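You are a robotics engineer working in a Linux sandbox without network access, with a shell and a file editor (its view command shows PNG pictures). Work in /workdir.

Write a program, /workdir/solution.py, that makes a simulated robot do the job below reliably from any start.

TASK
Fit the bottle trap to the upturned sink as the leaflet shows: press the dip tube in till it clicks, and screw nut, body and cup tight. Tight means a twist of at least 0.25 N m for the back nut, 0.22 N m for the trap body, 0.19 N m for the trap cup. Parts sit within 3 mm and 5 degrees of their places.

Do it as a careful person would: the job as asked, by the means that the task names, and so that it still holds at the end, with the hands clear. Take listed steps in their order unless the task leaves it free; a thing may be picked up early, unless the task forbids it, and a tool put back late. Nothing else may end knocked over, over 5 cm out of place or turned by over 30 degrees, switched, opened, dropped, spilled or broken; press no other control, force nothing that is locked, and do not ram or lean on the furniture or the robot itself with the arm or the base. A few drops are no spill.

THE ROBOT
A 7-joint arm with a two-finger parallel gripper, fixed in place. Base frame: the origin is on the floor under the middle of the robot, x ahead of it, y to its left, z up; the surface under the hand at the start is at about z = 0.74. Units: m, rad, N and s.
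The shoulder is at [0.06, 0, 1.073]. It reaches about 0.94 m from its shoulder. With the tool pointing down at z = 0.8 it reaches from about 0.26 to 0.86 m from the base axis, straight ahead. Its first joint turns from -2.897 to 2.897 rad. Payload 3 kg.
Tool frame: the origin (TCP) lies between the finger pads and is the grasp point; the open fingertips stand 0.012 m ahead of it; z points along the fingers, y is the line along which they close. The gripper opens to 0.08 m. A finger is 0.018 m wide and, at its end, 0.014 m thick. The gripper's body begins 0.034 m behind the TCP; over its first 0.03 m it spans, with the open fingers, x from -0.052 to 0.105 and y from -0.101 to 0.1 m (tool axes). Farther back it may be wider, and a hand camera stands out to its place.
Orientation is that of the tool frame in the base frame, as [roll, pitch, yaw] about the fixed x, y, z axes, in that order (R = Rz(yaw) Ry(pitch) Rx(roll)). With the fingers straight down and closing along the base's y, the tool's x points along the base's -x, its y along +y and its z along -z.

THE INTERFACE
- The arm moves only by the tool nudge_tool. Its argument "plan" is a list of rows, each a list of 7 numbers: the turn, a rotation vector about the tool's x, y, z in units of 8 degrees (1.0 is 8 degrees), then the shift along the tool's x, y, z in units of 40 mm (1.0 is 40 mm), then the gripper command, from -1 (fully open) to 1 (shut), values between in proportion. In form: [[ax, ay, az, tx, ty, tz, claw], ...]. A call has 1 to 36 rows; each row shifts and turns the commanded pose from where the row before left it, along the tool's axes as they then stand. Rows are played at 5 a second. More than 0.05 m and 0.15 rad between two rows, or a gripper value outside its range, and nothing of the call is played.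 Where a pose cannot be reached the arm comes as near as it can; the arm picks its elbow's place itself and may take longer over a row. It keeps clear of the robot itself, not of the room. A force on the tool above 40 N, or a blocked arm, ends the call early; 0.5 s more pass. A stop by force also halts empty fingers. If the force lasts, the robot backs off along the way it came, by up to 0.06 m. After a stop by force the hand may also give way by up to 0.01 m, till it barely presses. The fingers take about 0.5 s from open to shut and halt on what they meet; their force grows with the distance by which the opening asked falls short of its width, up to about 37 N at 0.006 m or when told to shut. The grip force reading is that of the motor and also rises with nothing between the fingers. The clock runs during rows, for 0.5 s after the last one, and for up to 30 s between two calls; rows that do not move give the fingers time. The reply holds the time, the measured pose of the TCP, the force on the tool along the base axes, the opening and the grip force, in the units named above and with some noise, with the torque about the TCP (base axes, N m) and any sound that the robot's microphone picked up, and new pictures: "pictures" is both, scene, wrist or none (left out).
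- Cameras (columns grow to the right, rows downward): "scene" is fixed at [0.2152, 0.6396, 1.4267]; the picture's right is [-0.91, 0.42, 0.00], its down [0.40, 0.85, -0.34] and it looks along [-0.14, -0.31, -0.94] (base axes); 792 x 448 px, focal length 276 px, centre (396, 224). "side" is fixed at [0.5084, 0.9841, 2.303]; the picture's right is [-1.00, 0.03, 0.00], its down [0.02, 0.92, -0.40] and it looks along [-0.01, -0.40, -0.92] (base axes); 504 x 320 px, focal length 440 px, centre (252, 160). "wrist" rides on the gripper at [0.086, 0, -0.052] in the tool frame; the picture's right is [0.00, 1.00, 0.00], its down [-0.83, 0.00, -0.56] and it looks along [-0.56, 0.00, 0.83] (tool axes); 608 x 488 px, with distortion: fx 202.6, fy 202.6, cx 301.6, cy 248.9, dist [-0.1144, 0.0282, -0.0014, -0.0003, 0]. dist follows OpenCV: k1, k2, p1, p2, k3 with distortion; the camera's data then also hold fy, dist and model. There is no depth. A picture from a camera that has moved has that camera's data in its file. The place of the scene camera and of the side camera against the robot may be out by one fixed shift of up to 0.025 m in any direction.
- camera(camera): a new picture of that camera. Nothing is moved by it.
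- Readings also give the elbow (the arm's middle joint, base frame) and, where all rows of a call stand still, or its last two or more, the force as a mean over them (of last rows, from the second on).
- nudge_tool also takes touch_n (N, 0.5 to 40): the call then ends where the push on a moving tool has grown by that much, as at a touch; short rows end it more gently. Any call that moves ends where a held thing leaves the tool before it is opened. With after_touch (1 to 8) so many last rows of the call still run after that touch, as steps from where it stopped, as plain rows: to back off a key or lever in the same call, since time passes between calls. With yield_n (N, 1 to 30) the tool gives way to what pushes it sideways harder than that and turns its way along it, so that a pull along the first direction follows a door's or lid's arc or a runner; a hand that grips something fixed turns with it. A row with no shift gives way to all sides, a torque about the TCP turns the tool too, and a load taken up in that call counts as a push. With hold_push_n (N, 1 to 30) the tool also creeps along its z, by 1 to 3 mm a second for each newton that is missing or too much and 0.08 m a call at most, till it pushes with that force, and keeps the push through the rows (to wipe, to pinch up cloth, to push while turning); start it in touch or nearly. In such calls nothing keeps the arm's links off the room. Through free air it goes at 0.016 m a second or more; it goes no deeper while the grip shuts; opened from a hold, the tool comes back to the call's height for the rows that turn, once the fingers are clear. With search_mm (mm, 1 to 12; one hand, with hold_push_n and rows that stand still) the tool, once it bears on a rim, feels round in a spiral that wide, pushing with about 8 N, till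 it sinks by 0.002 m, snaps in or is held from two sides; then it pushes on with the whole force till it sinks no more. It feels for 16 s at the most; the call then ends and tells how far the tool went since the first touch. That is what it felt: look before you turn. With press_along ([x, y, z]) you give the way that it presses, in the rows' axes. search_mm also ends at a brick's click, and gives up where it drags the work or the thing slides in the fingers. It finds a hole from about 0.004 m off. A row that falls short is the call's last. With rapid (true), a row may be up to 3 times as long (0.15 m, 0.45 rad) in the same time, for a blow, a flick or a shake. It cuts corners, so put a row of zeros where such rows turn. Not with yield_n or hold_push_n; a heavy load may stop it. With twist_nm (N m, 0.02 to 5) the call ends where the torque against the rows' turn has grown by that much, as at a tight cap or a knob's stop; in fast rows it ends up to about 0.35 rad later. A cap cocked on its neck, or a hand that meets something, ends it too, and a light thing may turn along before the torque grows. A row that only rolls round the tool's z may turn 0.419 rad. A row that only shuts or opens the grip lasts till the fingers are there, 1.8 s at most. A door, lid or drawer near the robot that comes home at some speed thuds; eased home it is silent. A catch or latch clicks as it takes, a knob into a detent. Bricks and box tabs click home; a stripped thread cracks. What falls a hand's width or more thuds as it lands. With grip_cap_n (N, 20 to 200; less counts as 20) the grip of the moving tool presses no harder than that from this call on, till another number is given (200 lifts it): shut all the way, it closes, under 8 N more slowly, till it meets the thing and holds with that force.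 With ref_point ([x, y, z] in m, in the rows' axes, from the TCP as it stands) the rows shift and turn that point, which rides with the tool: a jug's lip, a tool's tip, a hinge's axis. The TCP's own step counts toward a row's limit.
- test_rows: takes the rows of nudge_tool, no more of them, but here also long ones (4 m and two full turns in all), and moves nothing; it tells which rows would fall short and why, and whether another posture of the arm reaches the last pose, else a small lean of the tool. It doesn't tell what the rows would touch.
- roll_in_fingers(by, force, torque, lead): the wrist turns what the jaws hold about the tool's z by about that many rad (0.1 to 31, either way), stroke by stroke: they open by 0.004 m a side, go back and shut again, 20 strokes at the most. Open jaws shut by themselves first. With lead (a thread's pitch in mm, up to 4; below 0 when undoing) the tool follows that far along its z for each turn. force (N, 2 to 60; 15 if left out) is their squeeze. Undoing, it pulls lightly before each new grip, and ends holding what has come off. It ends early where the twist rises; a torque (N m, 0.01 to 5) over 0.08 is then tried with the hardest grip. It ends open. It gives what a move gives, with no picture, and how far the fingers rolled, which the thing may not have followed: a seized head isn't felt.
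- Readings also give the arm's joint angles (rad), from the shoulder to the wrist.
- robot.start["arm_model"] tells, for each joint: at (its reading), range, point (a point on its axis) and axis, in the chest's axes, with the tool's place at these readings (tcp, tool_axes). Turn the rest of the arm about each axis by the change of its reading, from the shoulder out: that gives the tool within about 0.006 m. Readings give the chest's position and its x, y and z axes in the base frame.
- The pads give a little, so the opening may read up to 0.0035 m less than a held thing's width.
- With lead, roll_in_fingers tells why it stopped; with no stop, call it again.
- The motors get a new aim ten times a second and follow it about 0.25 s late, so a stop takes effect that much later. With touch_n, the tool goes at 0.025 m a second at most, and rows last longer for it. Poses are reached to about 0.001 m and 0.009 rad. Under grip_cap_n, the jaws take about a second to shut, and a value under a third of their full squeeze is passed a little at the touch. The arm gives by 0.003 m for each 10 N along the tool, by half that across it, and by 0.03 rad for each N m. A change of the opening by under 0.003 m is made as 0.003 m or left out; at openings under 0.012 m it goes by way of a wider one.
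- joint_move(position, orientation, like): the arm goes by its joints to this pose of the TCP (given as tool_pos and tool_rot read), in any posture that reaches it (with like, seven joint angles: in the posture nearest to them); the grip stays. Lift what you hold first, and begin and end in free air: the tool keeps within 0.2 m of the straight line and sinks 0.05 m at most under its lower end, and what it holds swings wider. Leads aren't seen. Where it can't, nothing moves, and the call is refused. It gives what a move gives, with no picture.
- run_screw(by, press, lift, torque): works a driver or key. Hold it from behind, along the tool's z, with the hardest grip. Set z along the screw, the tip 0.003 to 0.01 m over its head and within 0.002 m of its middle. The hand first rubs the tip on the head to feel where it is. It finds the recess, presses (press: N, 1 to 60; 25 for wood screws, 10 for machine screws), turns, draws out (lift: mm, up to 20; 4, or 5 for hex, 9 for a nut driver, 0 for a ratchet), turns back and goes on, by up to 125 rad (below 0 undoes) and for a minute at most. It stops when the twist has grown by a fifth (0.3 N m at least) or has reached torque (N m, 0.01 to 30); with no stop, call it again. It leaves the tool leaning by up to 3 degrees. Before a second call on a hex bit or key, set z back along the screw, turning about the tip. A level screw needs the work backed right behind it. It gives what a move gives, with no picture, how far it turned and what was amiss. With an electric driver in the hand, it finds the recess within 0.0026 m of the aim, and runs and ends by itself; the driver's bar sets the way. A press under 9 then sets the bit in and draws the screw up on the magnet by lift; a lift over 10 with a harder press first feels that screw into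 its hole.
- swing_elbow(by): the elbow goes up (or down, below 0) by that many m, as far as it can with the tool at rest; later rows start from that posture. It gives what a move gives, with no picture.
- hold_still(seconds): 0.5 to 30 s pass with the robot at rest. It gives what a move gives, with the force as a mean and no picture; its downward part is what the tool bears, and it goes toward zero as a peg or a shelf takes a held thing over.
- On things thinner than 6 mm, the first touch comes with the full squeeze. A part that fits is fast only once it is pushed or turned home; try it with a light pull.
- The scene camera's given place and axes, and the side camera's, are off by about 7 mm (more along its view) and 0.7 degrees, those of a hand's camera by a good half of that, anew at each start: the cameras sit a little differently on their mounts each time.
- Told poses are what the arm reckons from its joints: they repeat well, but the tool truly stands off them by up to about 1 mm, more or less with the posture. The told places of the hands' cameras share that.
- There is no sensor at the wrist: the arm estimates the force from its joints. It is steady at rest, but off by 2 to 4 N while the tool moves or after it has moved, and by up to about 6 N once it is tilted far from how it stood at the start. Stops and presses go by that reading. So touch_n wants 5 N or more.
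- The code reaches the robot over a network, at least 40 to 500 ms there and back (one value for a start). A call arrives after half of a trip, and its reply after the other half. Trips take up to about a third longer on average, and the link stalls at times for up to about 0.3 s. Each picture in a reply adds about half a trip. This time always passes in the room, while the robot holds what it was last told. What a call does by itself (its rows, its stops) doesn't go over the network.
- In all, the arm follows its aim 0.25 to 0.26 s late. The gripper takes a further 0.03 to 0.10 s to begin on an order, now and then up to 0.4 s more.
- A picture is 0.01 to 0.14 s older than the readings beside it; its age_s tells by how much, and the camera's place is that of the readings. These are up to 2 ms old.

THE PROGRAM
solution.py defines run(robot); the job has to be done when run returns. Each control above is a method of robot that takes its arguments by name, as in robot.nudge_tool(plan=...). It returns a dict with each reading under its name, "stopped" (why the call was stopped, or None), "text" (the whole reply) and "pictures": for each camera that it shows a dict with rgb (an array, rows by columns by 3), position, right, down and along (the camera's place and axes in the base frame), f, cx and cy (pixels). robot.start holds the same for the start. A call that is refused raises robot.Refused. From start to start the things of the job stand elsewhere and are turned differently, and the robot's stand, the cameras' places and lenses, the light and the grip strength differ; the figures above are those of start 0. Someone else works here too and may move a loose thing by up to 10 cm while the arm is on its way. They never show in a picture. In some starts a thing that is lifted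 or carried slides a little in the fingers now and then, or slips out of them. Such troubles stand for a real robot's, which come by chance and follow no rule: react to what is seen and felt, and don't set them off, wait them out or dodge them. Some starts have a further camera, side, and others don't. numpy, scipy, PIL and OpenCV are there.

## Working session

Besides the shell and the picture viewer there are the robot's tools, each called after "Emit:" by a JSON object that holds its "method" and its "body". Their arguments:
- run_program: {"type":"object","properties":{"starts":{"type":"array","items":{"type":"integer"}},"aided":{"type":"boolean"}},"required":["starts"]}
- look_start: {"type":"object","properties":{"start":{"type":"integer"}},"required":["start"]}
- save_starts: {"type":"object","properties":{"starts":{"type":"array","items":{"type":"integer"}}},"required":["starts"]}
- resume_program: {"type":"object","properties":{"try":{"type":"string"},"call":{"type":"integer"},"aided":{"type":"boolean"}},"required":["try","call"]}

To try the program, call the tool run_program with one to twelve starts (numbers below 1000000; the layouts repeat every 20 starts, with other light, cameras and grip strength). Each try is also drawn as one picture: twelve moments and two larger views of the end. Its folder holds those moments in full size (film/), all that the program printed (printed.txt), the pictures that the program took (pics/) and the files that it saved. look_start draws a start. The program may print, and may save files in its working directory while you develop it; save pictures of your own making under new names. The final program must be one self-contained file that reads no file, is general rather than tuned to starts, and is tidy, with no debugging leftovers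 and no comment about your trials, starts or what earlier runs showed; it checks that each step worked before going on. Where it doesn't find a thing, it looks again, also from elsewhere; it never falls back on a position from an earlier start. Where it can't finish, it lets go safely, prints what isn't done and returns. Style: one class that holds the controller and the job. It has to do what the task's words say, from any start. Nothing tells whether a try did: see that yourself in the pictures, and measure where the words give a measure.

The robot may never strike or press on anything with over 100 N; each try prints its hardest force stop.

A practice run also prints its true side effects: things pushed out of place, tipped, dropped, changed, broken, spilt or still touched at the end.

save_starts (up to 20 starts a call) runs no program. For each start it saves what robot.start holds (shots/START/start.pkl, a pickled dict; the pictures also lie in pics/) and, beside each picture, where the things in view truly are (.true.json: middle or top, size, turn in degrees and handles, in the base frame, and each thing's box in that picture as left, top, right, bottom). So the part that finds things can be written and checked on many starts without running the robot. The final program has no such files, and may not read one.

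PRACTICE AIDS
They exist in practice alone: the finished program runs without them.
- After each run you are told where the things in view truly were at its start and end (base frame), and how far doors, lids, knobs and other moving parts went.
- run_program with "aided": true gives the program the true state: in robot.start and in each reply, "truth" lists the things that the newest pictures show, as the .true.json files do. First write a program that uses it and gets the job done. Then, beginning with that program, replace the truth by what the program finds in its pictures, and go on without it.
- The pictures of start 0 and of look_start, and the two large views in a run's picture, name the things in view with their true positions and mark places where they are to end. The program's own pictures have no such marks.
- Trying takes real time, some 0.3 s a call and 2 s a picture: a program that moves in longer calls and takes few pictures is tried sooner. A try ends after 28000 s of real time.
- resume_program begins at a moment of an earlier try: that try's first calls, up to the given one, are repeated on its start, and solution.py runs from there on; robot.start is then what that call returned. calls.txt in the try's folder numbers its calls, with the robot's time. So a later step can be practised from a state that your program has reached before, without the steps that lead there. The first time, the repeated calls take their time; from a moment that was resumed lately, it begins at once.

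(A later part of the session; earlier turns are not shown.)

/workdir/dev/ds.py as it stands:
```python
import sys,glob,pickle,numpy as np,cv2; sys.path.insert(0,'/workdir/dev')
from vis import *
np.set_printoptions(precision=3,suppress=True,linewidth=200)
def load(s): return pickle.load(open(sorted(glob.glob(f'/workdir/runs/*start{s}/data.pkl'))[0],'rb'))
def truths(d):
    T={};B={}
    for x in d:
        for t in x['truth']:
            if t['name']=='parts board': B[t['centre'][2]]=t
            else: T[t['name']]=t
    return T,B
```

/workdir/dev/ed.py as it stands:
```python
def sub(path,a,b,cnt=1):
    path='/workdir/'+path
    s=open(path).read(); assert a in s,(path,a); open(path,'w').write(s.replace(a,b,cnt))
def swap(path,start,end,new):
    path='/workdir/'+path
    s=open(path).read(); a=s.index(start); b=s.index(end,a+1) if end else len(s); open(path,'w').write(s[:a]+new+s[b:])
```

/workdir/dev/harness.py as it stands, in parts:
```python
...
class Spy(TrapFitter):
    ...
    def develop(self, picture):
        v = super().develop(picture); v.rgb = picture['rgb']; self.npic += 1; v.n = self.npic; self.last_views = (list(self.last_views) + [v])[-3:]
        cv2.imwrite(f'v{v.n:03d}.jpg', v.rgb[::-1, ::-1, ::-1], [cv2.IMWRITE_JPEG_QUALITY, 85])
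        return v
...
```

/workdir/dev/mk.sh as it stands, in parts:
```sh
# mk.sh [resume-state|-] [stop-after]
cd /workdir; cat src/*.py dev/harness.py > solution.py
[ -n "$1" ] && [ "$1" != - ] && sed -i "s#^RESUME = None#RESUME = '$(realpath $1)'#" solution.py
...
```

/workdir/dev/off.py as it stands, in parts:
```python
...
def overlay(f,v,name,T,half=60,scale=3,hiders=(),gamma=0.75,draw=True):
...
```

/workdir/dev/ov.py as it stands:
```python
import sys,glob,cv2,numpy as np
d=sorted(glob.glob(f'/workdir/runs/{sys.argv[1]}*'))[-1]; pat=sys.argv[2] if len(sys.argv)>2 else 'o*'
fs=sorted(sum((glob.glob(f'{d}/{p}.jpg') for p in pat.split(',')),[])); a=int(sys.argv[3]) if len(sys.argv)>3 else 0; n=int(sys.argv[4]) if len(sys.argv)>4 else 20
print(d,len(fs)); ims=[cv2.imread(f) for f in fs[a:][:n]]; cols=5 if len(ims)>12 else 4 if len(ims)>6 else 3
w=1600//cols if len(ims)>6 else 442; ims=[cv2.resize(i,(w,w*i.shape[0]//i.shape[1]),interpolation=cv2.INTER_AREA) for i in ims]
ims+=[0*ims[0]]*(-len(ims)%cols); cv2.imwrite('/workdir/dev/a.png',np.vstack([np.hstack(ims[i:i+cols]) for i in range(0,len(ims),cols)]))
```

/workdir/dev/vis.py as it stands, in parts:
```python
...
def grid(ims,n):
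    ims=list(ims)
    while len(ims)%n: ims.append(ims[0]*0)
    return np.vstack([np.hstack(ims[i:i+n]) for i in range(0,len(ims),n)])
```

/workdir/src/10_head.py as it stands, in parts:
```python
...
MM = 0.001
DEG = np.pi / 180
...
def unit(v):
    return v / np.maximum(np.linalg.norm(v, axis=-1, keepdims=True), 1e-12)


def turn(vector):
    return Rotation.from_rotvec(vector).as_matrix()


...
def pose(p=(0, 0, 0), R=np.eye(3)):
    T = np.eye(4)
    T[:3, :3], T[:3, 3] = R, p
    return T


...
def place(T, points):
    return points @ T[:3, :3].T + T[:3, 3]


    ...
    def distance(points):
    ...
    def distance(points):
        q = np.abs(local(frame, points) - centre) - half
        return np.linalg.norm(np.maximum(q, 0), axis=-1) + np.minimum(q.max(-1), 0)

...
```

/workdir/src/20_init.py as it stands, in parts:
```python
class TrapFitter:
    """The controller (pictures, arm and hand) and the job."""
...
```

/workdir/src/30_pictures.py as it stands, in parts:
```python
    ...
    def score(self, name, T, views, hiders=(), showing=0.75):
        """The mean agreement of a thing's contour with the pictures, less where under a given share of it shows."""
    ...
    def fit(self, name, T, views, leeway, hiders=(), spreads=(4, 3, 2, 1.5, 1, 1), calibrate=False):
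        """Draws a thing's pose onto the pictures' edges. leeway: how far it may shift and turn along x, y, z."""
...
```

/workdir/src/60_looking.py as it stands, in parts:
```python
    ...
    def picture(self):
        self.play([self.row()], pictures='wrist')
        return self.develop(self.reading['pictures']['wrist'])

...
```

```bash
cd /workdir; grep -v '\] *\. ' runs/029_start13/log.txt | head -90 | cut -c1-230; python dev/ov.py 029 'o*' 0 20
```

```text
[0 0s]  > survey
[36 55s]    < match body = [0.160,[812.5  68.4 789.2]]  (1s)
[36 55s]    < match body = [0.611,[742.9  58.9 778.8]]  (2s)
[36 55s]    < match cup = [0.700,[858.1  25.1 751.4]]  (0s)
[36 55s]    < match tube = [0.564,[563.7  56.3 764.8]]  (0s)
[42 68s]    < match gasket = [0.966,[157.  464.8 751. ]]  (0s)
[42 68s]    < match nut = [0.816,[348.9 504.8 751.8]]  (1s)
[42 68s]    < match washer = [0.944,[181.1 535.2 759.2]]  (0s)
[42 68s]    < match seal = [0.262,[117.1 295.9 745.1]]  (0s)
[42 68s]    < match seal = [0.862,[267.6 466.7 759. ]]  (0s)
[42 68s]  < survey = None 
   sink at [443.1 226.8 806.9] tilt 0.0 err [ 2.1  0.8 -0.1] true tilt 0
   seal at [267.5 466.8 761.5] tilt 1.0 err [ 2.5  0.8 -0.5] true tilt 0
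   washer at [181.2 535.2 760.9] tilt 0.8 err [ 2.2  1.2 -1.1] true tilt 0
   nut at [348.8 504.7 758.8] tilt 1.6 err [ 2.8  1.7 -0.2] true tilt 0
   gasket at [157.1 464.7 756.5] tilt 1.8 err [ 2.1  0.7 -0.5] true tilt 0
   body at [702.1  87.3 777.4] tilt 88.4 err [2.1 0.3 0.4] true tilt 89
   tube at [612.4  50.9 764.7] tilt 90.1 err [ 2.4 -0.1 -0.3] true tilt 90
   cup at [857.3  25.  777.9] tilt 1.7 err [ 2.3 -0.  -0.1] true tilt 0
   mount [ 1.2 -2.3  4.3] (47s)
[42 68s]  > install seal
[42 68s]    > fetch seal
[42 68s]      > locate seal
[42 68s]        > confirm_loose seal [267.5 466.8 761.5]
[48 77s]          < match seal = [0.878,[267.1 466.6 759.7]]  (0s)
[48 77s]        < confirm_loose = True seal at [267.1 466.7 762.7] tilt 0.5 err [2.1 0.7 0.7] true tilt 0 (6s)
[48 77s]      < locate = None  (6s)
[48 77s]      < plan_grasp seal = plan(cost 1.1 slant 0 h 10 op 74 skew 0)  (1s)
[48 77s]      > pick seal plan(cost 1.1 slant 0 h 10 op 74 skew 0)
[57 91s]        < check_load view = RAISED RuntimeError('the seal is not in the hand') seal at [264.  470.5 790.7] tilt 0.8 err [-2.   3.5 -7.3] true tilt 1 load [-7.7 -0.  20.9] axis [  -0.5    0.4 -100. ] (0s)
[57 91s]      < pick = RAISED RuntimeError('the seal is not in the hand')  (9s)
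[57 91s]    < fetch = RAISED RuntimeError('the seal is not in the hand')  (16s)
[57 91s]    > let_go
[57 91s]      > put_down
[57 91s]        < plan_rest = [223.6 377.4 772.9]  (0s)
[60 96s]        < check_load view = RAISED RuntimeError('the seal is not in the hand') seal at [229.4 385.3 781.7] tilt 10.4 err [  5.4   7.3 -10.3] true tilt 1 load [-10.4  -0.1  24.1] axis [ 17.5   1.1 -98.5] (0s)
[60 96s]      < put_down = RAISED RuntimeError('the seal is not in the hand')  (5s)
[62 99s]    < let_go = None  (6s)
[62 99s]    > fetch seal
[62 99s]      > locate seal
[62 99s]        > confirm_loose seal [229.4 385.3 781.7]
[68 107s]          < match seal = [0.981,[225.9 379.6 751.6]]  (0s)
[68 107s]        < confirm_loose = True seal at [225.9 379.6 754.8] tilt 0.7 err [1.9 0.6 0.8] true tilt 0 (5s)
[68 107s]      < locate = None  (5s)
[68 107s]      < plan_grasp seal = plan(cost 5.6 slant 20 h 15 op 74 skew 0)  (8s)
[68 107s]      > pick seal plan(cost 5.6 slant 20 h 15 op 74 skew 0)
[77 128s]        < check_load view = RAISED RuntimeError('the seal is not in the hand') seal at [230.9 382.9 780.3] tilt 21.6 err [ 11.9   7.9 -13.7] true tilt 0 load [-18.    0.   25.5] axis [ 66.9  -1.  -74.3] (0s)
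[77 128s]      < pick = RAISED RuntimeError('the seal is not in the hand')  (11s)
[77 128s]    < fetch = RAISED RuntimeError('the seal is not in the hand')  (24s)
[77 128s]    > let_go
[77 128s]      > put_down
[77 128s]        < plan_rest = [225.5 387.2 783. ]  (0s)
[81 133s]        < check_load view = RAISED RuntimeError('the seal is not in the hand') seal at [229.7 383.5 786.2] tilt 0.4 err [ -1.3   7.5 -17.8] true tilt 22 load [-17.9  -0.   25.6] axis [ 66.9  -1.1 -74.3] (0s)
[81 133s]      < put_down = RAISED RuntimeError('the seal is not in the hand')  (5s)
[83 136s]    < let_go = None  (7s)
[83 136s]    > fetch seal
[83 136s]      > locate seal
[83 136s]        > confirm_loose seal [229.7 383.5 786.2]
[89 144s]          < match seal = [0.981,[235.  373.6 751.6]]  (0s)
[92 148s]        < confirm_loose = True seal at [235.  373.6 754.7] tilt 0.4 err [2.  0.6 0.7] true tilt 0 (8s)
[92 148s]      < locate = None  (8s)
[92 148s]      < plan_grasp seal = plan(cost 5.5 slant 20 h 15 op 74 skew 0)  (8s)
[92 148s]      > pick seal plan(cost 5.5 slant 20 h 15 op 74 skew 0)
[101 168s]        < check_load view = RAISED RuntimeError('the seal is not in the hand') seal at [231.7 371.3 798.4] tilt 3.4 err [-1.3 -1.7  4.4] true tilt 0 load [-2.  -0.1 12.7] axis [ 39.    1.8 -92.1] (0s)
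[101 168s]      < pick = RAISED RuntimeError('the seal is not in the hand')  (13s)
[101 168s]    < fetch = RAISED RuntimeError('the seal is not in the hand')  (28s)
[101 168s]    > let_go
[101 168s]      > put_down
[101 168s]        < plan_rest = [226.  386.8 764.5]  (0s)
[104 172s]        < check_load view = RAISED RuntimeError('the seal is not in the hand') seal at [229.8 383.2 784.9] tilt 0.1 err [ 3.8 -1.8  3.9] true tilt 3 load [-2.  -0.1 12.7] axis [ 39.    1.9 -92. ] (0s)
[104 172s]      < put_down = RAISED RuntimeError('the seal is not in the hand')  (4s)
[106 175s]    < let_go = None  (7s)
[106 175s]    > fetch seal
[106 175s]      > locate seal
[106 175s]        > confirm_loose seal [229.8 383.2 784.9]
[112 183s]          < match seal = [0.981,[228.3 385.9 751.7]]  (0s)
[115 187s]        < confirm_loose = True seal at [228.3 385.9 754.7] tilt 0.4 err [1.3 0.9 0.7] true tilt 0 (9s)
[115 187s]      < locate = None  (9s)
[115 187s]      < plan_grasp seal = plan(cost 5.8 slant 20 h 15 op 67 skew 0)  (10s)
[115 187s]      > pick seal plan(cost 5.8 slant 20 h 15 op 67 skew 0)
[124 210s]        < check_load view = None seal at [226.9 387.5 790.2] tilt 4.6 err [ 3.9 -0.5 -3.8] true tilt 0 load [-5.5 -0.2 19.5] axis [ 28.8   5.7 -95.6] (0s)
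[124 210s]      < pick = None  (13s)
[124 210s]    < fetch = None  (32s)
[124 210s]    > set_on seal
[124 210s]      > hover seal
[128 216s]        < check_load view = None seal at [442.5 226.  909.2] tilt 2.6 err [ 3.5  1.  -1.8] true tilt 5 load [-4.2 -0.1 18.2] axis [ 24.8   7.6 -96.6] (0s)
[128 216s]        < track_sink [view] = True sink at [443.1 226.6 806.9] tilt 0.0 err [ 2.1  0.6 -0.1] true tilt 0 (0s)
[133 221s]        < check_load view = None seal at [443.7 227.1 884.7] tilt 1.4 err [ 4.7  2.1 -3.3] true tilt 7 load [-6.2  0.2 19.3] axis [ 26.4   8.5 -96.1] (0s)
[133 221s]        < track_sink [view] = True sink at [443.  226.6 806.9] tilt 0.0 err [ 2.   0.6 -0.1] true tilt 0 (0s)
[138 226s]        < check_load view = None seal at [443.5 226.3 884.9] tilt 1.6 err [ 4.5  3.3 -5.1] true tilt 7 load [-7.5  0.4 20.2] axis [ 28.8   8.3 -95.4] (0s)
/workdir/runs/029_start13 44
```

View /workdir/dev/a.png

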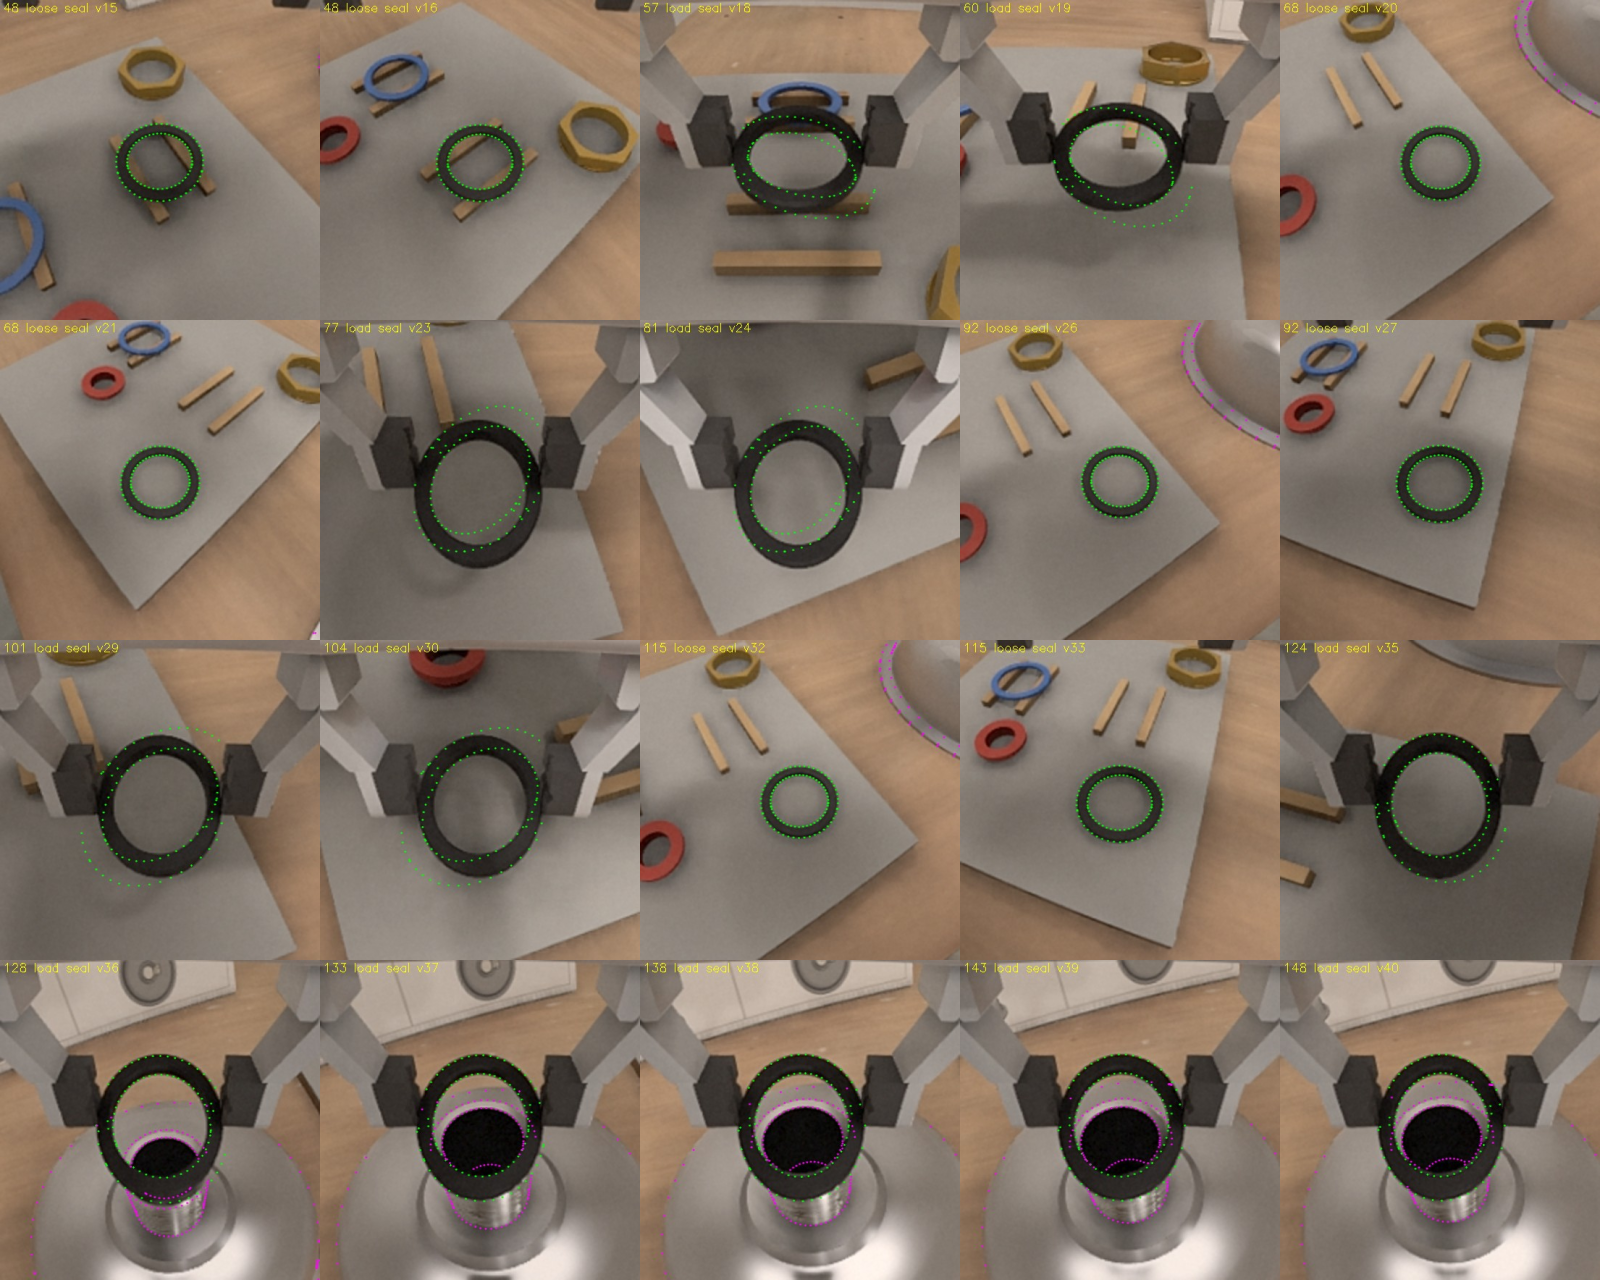

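```bash
cd /workdir; df -h . | tail -1; ls runs/029_start13/pics | head -8; ls runs/029_start13/pics | wc -l; cat runs/029_start13/pics/$(ls runs/029_start13/pics | grep json | sed -n 20p) | head -c 900; echo; grep -n '\] *\. ' runs/029_start13/log.txt | sed -n 48,60p | cut -c1-250; du -sh runs/029_start13
```

```text
/dev/vda        252G  2.9G   79G   4% /
000_scene.json
000_scene.png
000_side.json
000_side.png
000_wrist.json
000_wrist.png
003_wrist.json
003_wrist.png
146
{"position": [0.336, 0.4143, 0.8582], "right": [-0.6212, -0.7835, 0.0079], "down": [-0.6466, 0.5183, 0.5597], "along": [-0.4427, 0.3426, -0.8287], "f": 202.6, "cx": 301.6, "cy": 248.9, "fy": 202.6, "dist": [-0.1144, 0.0282, -0.0014, -0.0003, 0], "model": "radial", "age_s": 0.03}
72:[48 77s]          . nudge 1 {'pictures': 'wrist'} p [267.8 457.3 895.8] F [-0.5  1.   1.2] tz 0.01 op 80.0 j7 -0.69  
78:[49 80s]        . nudge 1  p [267.9 457.9 895.9] F [-0.4  0.6  0.3] tz -0.01 op 73.9 j7 -0.69 mean force: [-0.39, 0.7, 0.6] | joints allow a turn about the tool's z of: [2.793, -2.967] 
79:[50 82s]        . joint 0  p [267.  467.2 805.3] F [-0.4  0.5  0.5] tz 0.13 op 73.9 j7 -1.26  
80:[51 83s]        . nudge 2  p [267.2 467.1 805.5] F [0.4 0.4 0.6] tz 0.03 op 73.9 j7 -1.28 joints allow a turn about the tool's z of: [4.014, -2.967] 
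81:[52 83s]        . nudge 1 {'pictures': 'wrist'} p [267.1 467.1 805.5] F [0.4 0.4 0.7] tz 0.05 op 73.9 j7 -1.28  
82:[53 86s]        . nudge 11 {'touch_n': 8} p [266.8 466.8 774.5] F [0.5 0.7 1.3] tz 0.13 op 73.9 j7 -1.25 joints allow a turn about the tool's z of: [4.189, -3.142] 
83:[54 88s]        . nudge 5 {'touch_n': 8} p [267.9 466.6 768.5] F [-1.5  0.7  0.8] tz 0.05 op 73.9 j7 -1.26 joints allow a turn about the tool's z of: [4.189, -3.142] 
84:[55 89s]        . nudge 1  p [268.  466.5 768.8] F [-0.5  0.6  1. ] tz 0.00 op 44.8 j7 -1.26 mean force: [-0.78, 0.76, 0.96] | joints allow a turn about the tool's z of: [4.189, -3.142] 
85:[56 90s]        . nudge 6  p [267.6 465.9 809.3] F [0.1 0.7 0.6] tz -0.13 op 44.5 j7 -1.26 joints allow a turn about the tool's z of: [4.014, -2.967] 
86:[57 91s]        . nudge 1 {'pictures': 'wrist'} p [267.7 466.1 809.2] F [0.2 0.7 0.4] tz -0.13 op 44.5 j7 -1.26  
93:[58 94s]        . joint 0  p [223.4 377.5 803.1] F [-0.8  0.7  0.5] tz -0.02 op 44.5 j7 0.13  
94:[59 95s]        . nudge 2  p [223.4 377.6 803. ] F [-0.1  0.6  0.4] tz -0.06 op 44.5 j7 0.13 joints allow a turn about the tool's z of: [2.618, -4.538] 
95:[60 96s]        . nudge 1 {'pictures': 'wrist'} p [223.5 377.6 803. ] F [-0.1  0.7  0.5] tz -0.04 op 44.5 j7 0.13  
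86M	runs/029_start13
```

```bash
cd /workdir; python - <<'EOF'
import sys; sys.path.insert(0,'dev')
from ed import *
sub('dev/harness.py',"        cv2.imwrite(f'v{v.n:03d}.jpg'","""        pickle.dump(dict(call=self.ncall, pic={k: x for k, x in picture.items() if k != 'rgb'}, reading={k: x for k, x in self.reading.items() if k != 'pictures'},
                         state={k: x for k, x in vars(self).items() if k in ('things', 'load', 'held', 'mount', 'told_mount', 'stacked', 'done')}), open(f'm{v.n:03d}.pkl', 'wb'))
        cv2.imwrite(f'v{v.n:03d}.jpg'""")
EOF
cat > /tmp/dbg.py <<'EOF'
exec(open('/workdir/dev/off.py').read())
import json
st=pickle.load(open('shots/13/start.pkl','rb')); f=TrapFitter(SimpleNamespace(start=st)); vars(f).update(pickle.load(open('runs/029_start13/s_seal_42.pkl','rb')))
ims=[]
for call,sl in ((57,0),(60,0),(77,20),(124,20)):
    p=json.load(open(f'runs/029_start13/pics/{call:03d}_wrist.json')); p['rgb']=cv2.imread(f'runs/029_start13/pics/{call:03d}_wrist.png')[:,:,::-1]
    f.reading=dict(f.reading,opening=0.0445); v=f.develop(p); v.tool=np.eye(4); v.rgb=p['rgb']
    res=[]
    for sy in (0.76,0.78,0.8,0.82,0.84):
      for sx in (1.0,1.05,1.1,1.15,1.2,1.25):
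        sh=f.shapes['seal']; scale=np.array([sx,sy,1]); e=np.concatenate([sh.edges[:, :1] * scale, unit(sh.edges[:, 1:2] * scale), unit(sh.edges[:, 2:] / scale)], 1)
        f.shapes['h']=SimpleNamespace(edges=e, skin=sh.skin * scale, distance=lambda p,scale=scale: sh.distance(p / scale), centre=sh.centre, radius=sh.radius * sx)
        L=pose([0,0,0.011],turn(Y*(np.pi-sl*DEG)))
        T=f.fit('h',L,[v],(3*MM,1*MM,5*MM,0.02,0.1,0.02),spreads=(6,4,3,2,1,1)); res.append((f.score('h',T,[v],showing=0.4),sx,sy,T,f.shapes['h']))
    res.sort(key=lambda x:-x[0])
    for r in res[:4]: print(call,'%.2f'%r[0],r[1:3],place(r[3],sh.centre)*1000,r[3][:3,2])
    f.shapes['h']=res[0][4]; ims.append(overlay(f,v,'h',res[0][3],half=70,scale=3,gamma=0.5))
cv2.imwrite('dev/a.png',grid(ims,4))
EOF
python /tmp/dbg.py
```

```text
Traceback (most recent call last):
  File "/tmp/dbg.py", line 6, in <module>
    p=json.load(open(f'runs/029_start13/pics/{call:03d}_wrist.json')); p['rgb']=cv2.imread(f'runs/029_start13/pics/{call:03d}_wrist.png')[:,:,::-1]
                ~~~~^^^^^^^^^^^^^^^^^^^^^^^^^^^^^^^^^^^^^^^^^^^^^^^^
FileNotFoundError: [Errno 2] No such file or directory: 'runs/029_start13/pics/057_wrist.json'
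```

View /workdir/dev/a.png

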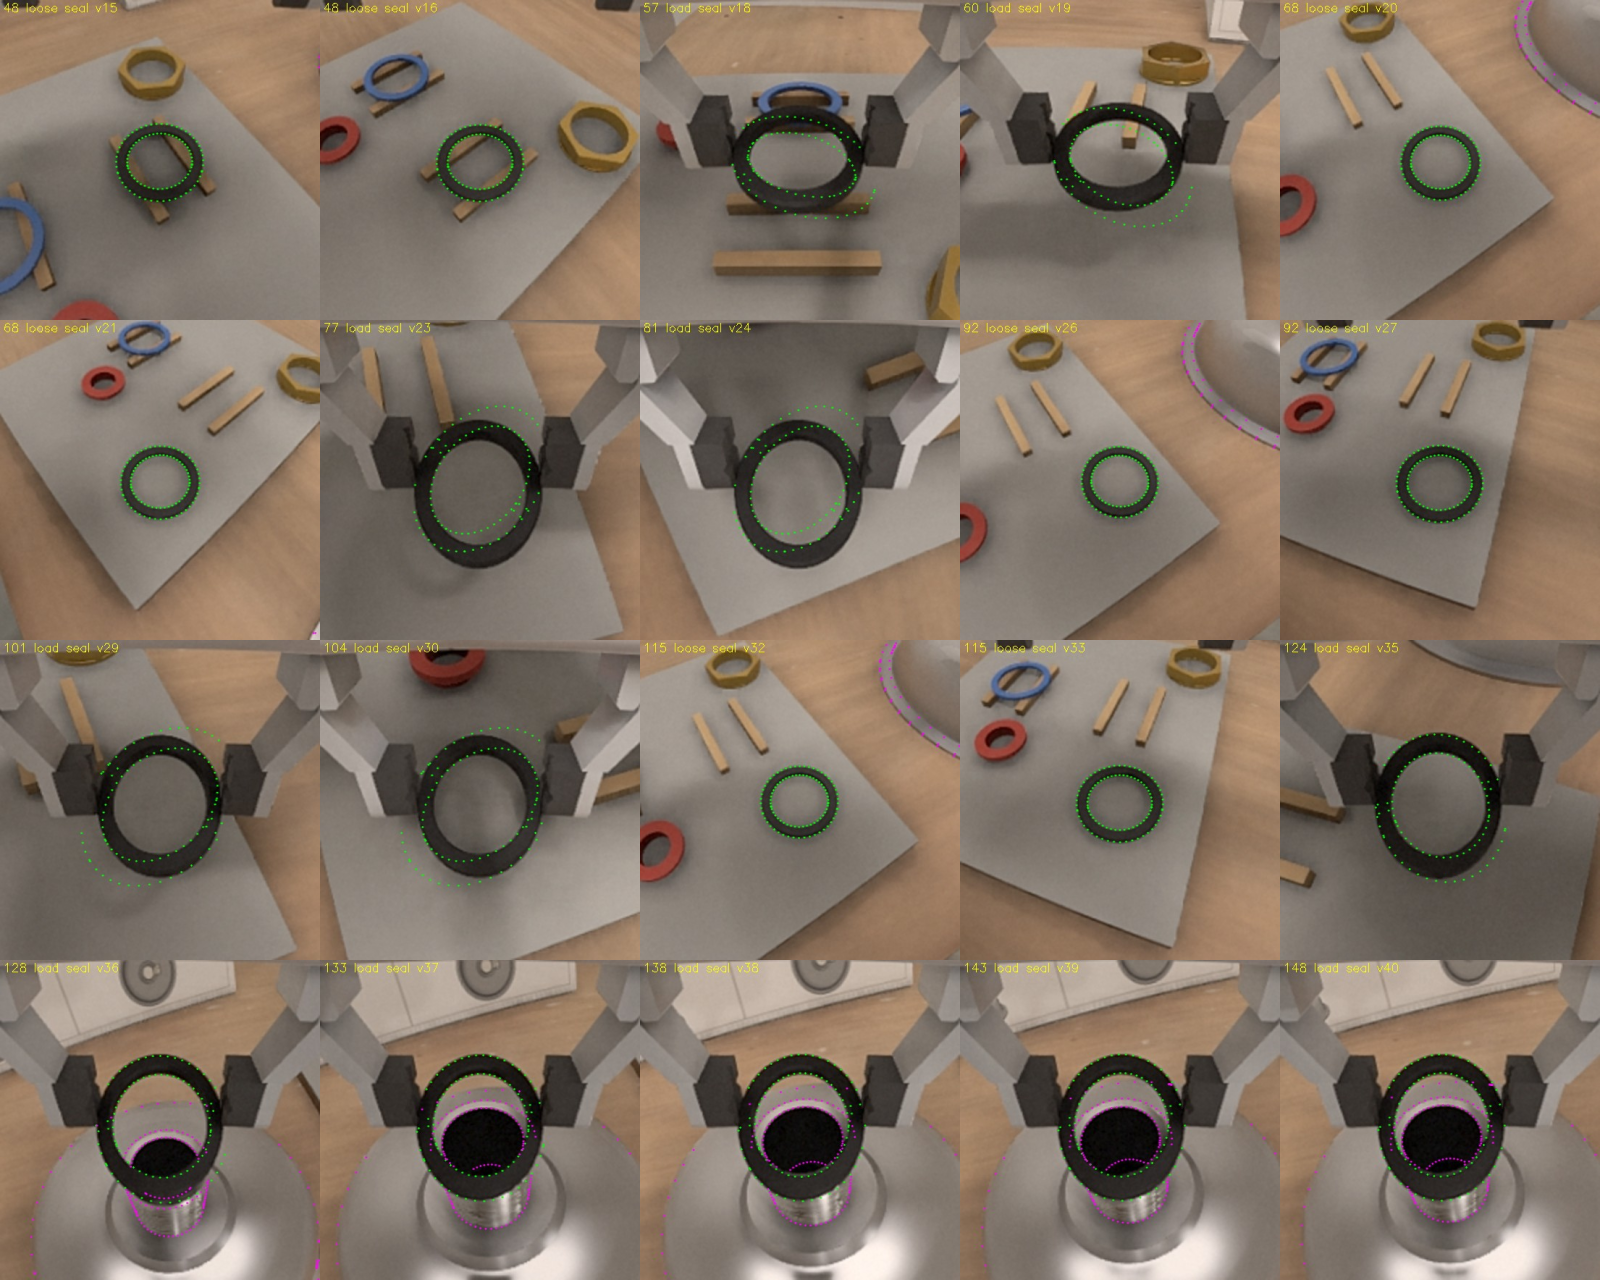

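```bash
cd /workdir; ls runs/029_start13/pics | grep wrist.png | head -40 | tr '\n' ' '; sed -n 1,12p runs/029_start13/calls.txt; wc -l runs/029_start13/calls.txt
sed -i "s#for call,sl in ((57,0),(60,0),(77,20),(124,20)):#PICS=sorted(glob.glob('runs/029_start13/pics/*wrist.png'))\nfor call,sl in ((18,0),(19,0),(23,20),(35,20)):#; s#open(f'runs/029_start13/pics/{call:03d}_wrist.json')#open(PICS[call][:-3]+'json')#; s#cv2.imread(f'runs/029_start13/pics/{call:03d}_wrist.png')#cv2.imread(PICS[call])#" /tmp/dbg.py; python /tmp/dbg.py
```

```text
000_wrist.png 003_wrist.png 007_wrist.png 011_wrist.png 015_wrist.png 019_wrist.png 022_wrist.png 026_wrist.png 030_wrist.png 034_wrist.png 037_wrist.png 041_wrist.png 045_wrist.png 049_wrist.png 053_wrist.png 056_wrist.png 060_wrist.png 065_wrist.png 071_wrist.png 075_wrist.png 081_wrist.png 085_wrist.png 090_wrist.png 096_wrist.png 101_wrist.png 107_wrist.png 110_wrist.png 114_wrist.png 119_wrist.png 125_wrist.png 128_wrist.png 134_wrist.png 137_wrist.png 141_wrist.png 146_wrist.png 152_wrist.png 156_wrist.png 161_wrist.png 167_wrist.png 172_wrist.png 1 2.4 s joint_move
2 3.4 s nudge_tool
3 4.1 s nudge_tool
4 6.0 s joint_move
5 7.0 s nudge_tool
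6 7.7 s nudge_tool
7 11.2 s joint_move
8 12.9 s nudge_tool
9 13.6 s nudge_tool
10 15.6 s joint_move
11 16.5 s nudge_tool
12 17.3 s nudge_tool
300 runs/029_start13/calls.txt
18 0.87 (1.15, 0.82) [-8.72  0.36 14.74] [-0.05 -0.   -1.  ]
18 0.87 (1.1, 0.82) [-8.12  0.4  14.56] [-0.03 -0.   -1.  ]
18 0.87 (1.05, 0.82) [-7.86  0.38 14.56] [-0. -0. -1.]
18 0.86 (1.0, 0.82) [-7.73  0.35 14.65] [ 0.03 -0.   -1.  ]
19 0.94 (1.1, 0.82) [-8.18  0.44 14.64] [-0.03 -0.   -1.  ]
19 0.93 (1.15, 0.82) [-8.76  0.4  14.77] [-0.05 -0.   -1.  ]
19 0.93 (1.05, 0.82) [-7.88  0.44 14.64] [-0.01 -0.   -1.  ]
19 0.93 (1.15, 0.84) [-10.37   0.46  15.87] [-0.04 -0.   -1.  ]
23 0.67 (1.1, 0.82) [-2.95  0.32 13.95] [ 0.5  -0.   -0.87]
23 0.66 (1.15, 0.82) [-4.9   0.35 14.97] [ 0.46 -0.   -0.89]
23 0.66 (1.15, 0.84) [-5.8   0.34 15.65] [ 0.47  0.   -0.88]
23 0.64 (1.2, 0.84) [-6.96  0.44 16.14] [ 0.42 -0.   -0.91]
35 0.63 (1.15, 0.82) [-7.1   0.39 14.05] [ 0.44 -0.   -0.9 ]
35 0.62 (1.2, 0.84) [-9.4   0.45 15.37] [ 0.41 -0.   -0.91]
35 0.61 (1.15, 0.84) [-7.69  0.36 14.41] [ 0.45  0.   -0.89]
35 0.61 (1.1, 0.82) [-4.98  0.33 12.9 ] [ 0.48  0.   -0.88]
```

```bash
cd /workdir; grep -v '\] *\. ' runs/029_start13/log.txt | sed -n 90,175p | cut -c1-200; python dev/ov.py 029 'o*' 20 20
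```

```text
[138 226s]        < check_load view = None seal at [443.5 226.3 884.9] tilt 1.6 err [ 4.5  3.3 -5.1] true tilt 7 load [-7.5  0.4 20.2] axis [ 28.8   8.3 -95.4] (0s)
[138 226s]        < track_sink [view] = True sink at [443.1 226.5 806.9] tilt 0.0 err [ 2.1  0.5 -0.1] true tilt 0 (0s)
[143 230s]        < check_load view = None seal at [444.1 225.4 885.9] tilt 0.4 err [ 5.1  3.4 -5.1] true tilt 6 load [-7.6  0.5 20.2] axis [ 28.7   8.4 -95.4] (0s)
[143 230s]        < track_sink [view] = True sink at [443.  226.8 806.9] tilt 0.0 err [ 2.   0.8 -0.1] true tilt 0 (0s)
[148 235s]        < check_load view = None seal at [443.1 225.8 885.5] tilt 0.3 err [ 5.1  3.8 -4.5] true tilt 6 load [-7.7  0.5 20.2] axis [ 28.6   8.6 -95.4] (0s)
[148 235s]        < track_sink [view] = True sink at [442.9 226.6 806.9] tilt 0.0 err [ 1.9  0.6 -0.1] true tilt 0 (0s)
[152 239s]      < hover = arr  (29s)
[157 244s]      < lower 133.500 = 134.271  (1s)
[160 248s]    < set_on = None  (37s)
[160 248s]    > inspect seal
[160 248s]      > seen_on_stack seal
[166 256s]        < track_sink [view,view] = True sink at [443.2 227.  806.9] tilt 0.0 err [ 2.2  1.  -0.1] true tilt 0 (0s)
[166 256s]      < seen_on_stack = True seal at [439.4 222.8 866.7] tilt 31.7 err [ 2.4  2.8 -0.3] true tilt 49 sink at [443.2 227.  806.9] tilt 0.0 err [ 2.2  1.  -0.1] true tilt 0 (6s)
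[166 256s]    < inspect = False  (6s)
[166 256s]    > comb seal
[166 256s]      > stand_over 152 0.047 -0.562
[170 261s]        < track_sink [view] = True sink at [443.  226.7 806.9] tilt 0.0 err [ 2.   0.7 -0.1] true tilt 0 (0s)
[174 265s]      < stand_over = None  (5s)
[176 273s]    < comb = True  (9s)
[176 273s]    > inspect seal
[176 273s]      > seen_on_stack seal
[183 282s]        < track_sink [view,view] = True sink at [443.1 227.  806.9] tilt 0.0 err [ 2.1  1.  -0.1] true tilt 0 (0s)
[183 282s]      < seen_on_stack = True seal at [444.7 226.4 849.6] tilt 17.9 err [  7.7   7.4 -16.4] true tilt 51 sink at [443.1 227.  806.9] tilt 0.0 err [ 2.1  1.  -0.1] true tilt 0 (6s)
[183 282s]    < inspect = False  (6s)
[183 282s]    > inspect seal
[183 282s]      > seen_on_stack seal
[189 290s]        < track_sink [view,view] = True sink at [443.2 227.1 806.9] tilt 0.0 err [ 2.2  1.1 -0.1] true tilt 0 (0s)
[189 290s]      < seen_on_stack = True seal at [445.9 225.9 845.7] tilt 21.4 err [  8.9   6.9 -20.3] true tilt 51 sink at [443.2 227.1 806.9] tilt 0.0 err [ 2.2  1.1 -0.1] true tilt 0 (6s)
[189 290s]    < inspect = False  (6s)
[189 290s]    > comb seal
[189 290s]      > stand_over 152 0.047 0.788
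[193 296s]        < track_sink [view] = True sink at [442.9 226.9 806.9] tilt 0.0 err [ 1.9  0.9 -0.1] true tilt 0 (0s)
[197 300s]      < stand_over = None  (5s)
[199 303s]    < comb = True  (7s)
[199 303s]    > inspect seal
[199 303s]      > seen_on_stack seal
[206 313s]        < track_sink [view,view] = True sink at [443.  227.1 806.9] tilt 0.0 err [ 2.   1.1 -0.1] true tilt 0 (0s)
[206 313s]      < seen_on_stack = True seal at [443.8 226.6 846.5] tilt 9.7 err [  6.8   7.6 -20.5] true tilt 51 sink at [443.  227.1 806.9] tilt 0.0 err [ 2.   1.1 -0.1] true tilt 0 (7s)
[206 313s]    < inspect = False  (7s)
[206 313s]    > inspect seal
[206 313s]      > seen_on_stack seal
[212 321s]        < track_sink [view,view] = True sink at [443.1 227.1 806.9] tilt 0.0 err [ 2.1  1.1 -0.1] true tilt 0 (0s)
[212 321s]      < seen_on_stack = True seal at [444.4 225.6 852.7] tilt 21.3 err [  7.4   6.6 -14.3] true tilt 51 sink at [443.1 227.1 806.9] tilt 0.0 err [ 2.1  1.1 -0.1] true tilt 0 (6s)
[212 321s]    < inspect = False  (6s)
[212 321s]    > comb seal
[212 321s]      > stand_over 152 0.047 1.718
[216 326s]        < track_sink [view] = True sink at [442.9 227.  806.9] tilt 0.0 err [ 1.9  1.  -0.1] true tilt 0 (0s)
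[220 330s]      < stand_over = None  (4s)
[222 335s]    < comb = True  (7s)
[222 335s]    > inspect seal
[222 335s]      > seen_on_stack seal
[229 344s]        < track_sink [view,view] = True sink at [443.2 226.9 806.9] tilt 0.0 err [ 2.2  0.9 -0.1] true tilt 0 (0s)
[229 344s]      < seen_on_stack = True seal at [444.9 225.8 852.3] tilt 21.9 err [  7.9   6.8 -13.7] true tilt 51 sink at [443.2 226.9 806.9] tilt 0.0 err [ 2.2  0.9 -0.1] true tilt 0 (6s)
[229 344s]    < inspect = False  (6s)
[229 344s]    > inspect seal
[229 344s]      > seen_on_stack seal
[235 352s]        < track_sink [view,view] = True sink at [443.1 227.  806.9] tilt 0.0 err [ 2.1  1.  -0.1] true tilt 0 (0s)
[235 352s]      < seen_on_stack = True seal at [446.5 225.9 845.3] tilt 23.7 err [  9.5   6.9 -20.7] true tilt 51 sink at [443.1 227.  806.9] tilt 0.0 err [ 2.1  1.  -0.1] true tilt 0 (6s)
[235 352s]    < inspect = False  (6s)
[235 352s]    > comb seal
[235 352s]      > stand_over 152 0.047 0.858
[239 357s]        < track_sink [view] = True sink at [443.  227.2 806.9] tilt 0.0 err [ 2.   1.2 -0.1] true tilt 0 (0s)
[243 361s]      < stand_over = None  (5s)
[245 365s]    < comb = True  (7s)
[245 365s]    > inspect seal
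[245 365s]      > seen_on_stack seal
[252 374s]        < track_sink [view,view] = True sink at [443.2 226.9 806.9] tilt 0.0 err [ 2.2  0.9 -0.1] true tilt 0 (0s)
[252 374s]      < seen_on_stack = True seal at [444.8 225.7 851.3] tilt 21.8 err [  7.8   6.7 -15.7] true tilt 50 sink at [443.2 226.9 806.9] tilt 0.0 err [ 2.2  0.9 -0.1] true tilt 0 (6s)
[252 374s]    < inspect = False  (6s)
[252 374s]    > inspect seal
[252 374s]      > seen_on_stack seal
[258 382s]        < track_sink [view,view] = True sink at [443.2 227.  806.9] tilt 0.0 err [ 2.2  1.  -0.1] true tilt 0 (0s)
[258 382s]      < seen_on_stack = True seal at [444.8 225.7 851.7] tilt 22.4 err [  7.8   6.7 -15.3] true tilt 50 sink at [443.2 227.  806.9] tilt 0.0 err [ 2.2  1.  -0.1] true tilt 0 (6s)
[258 382s]    < inspect = False  (6s)
[258 382s]    > comb seal
[258 382s]      > stand_over 152 0.047 1.612
[262 387s]        < track_sink [view] = True sink at [443.1 226.9 806.9] tilt 0.0 err [ 2.1  0.9 -0.1] true tilt 0 (0s)
[266 391s]      < stand_over = None  (4s)
[268 396s]    < comb = True  (7s)
[268 396s]    > inspect seal
[268 396s]      > seen_on_stack seal
[275 404s]        < track_sink [view,view] = True sink at [443.1 226.9 806.9] tilt 0.0 err [ 2.1  0.9 -0.1] true tilt 0 (0s)
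[275 404s]      < seen_on_stack = True seal at [444.6 225.6 853.3] tilt 22.3 err [  7.6   6.6 -13.7] true tilt 51 sink at [443.1 226.9 806.9] tilt 0.0 err [ 2.1  0.9 -0.1] true tilt 0 (6s)
[275 404s]    < inspect = False  (6s)
[275 404s]    > inspect seal
[275 404s]      > seen_on_stack seal
/workdir/runs/029_start13 44
```

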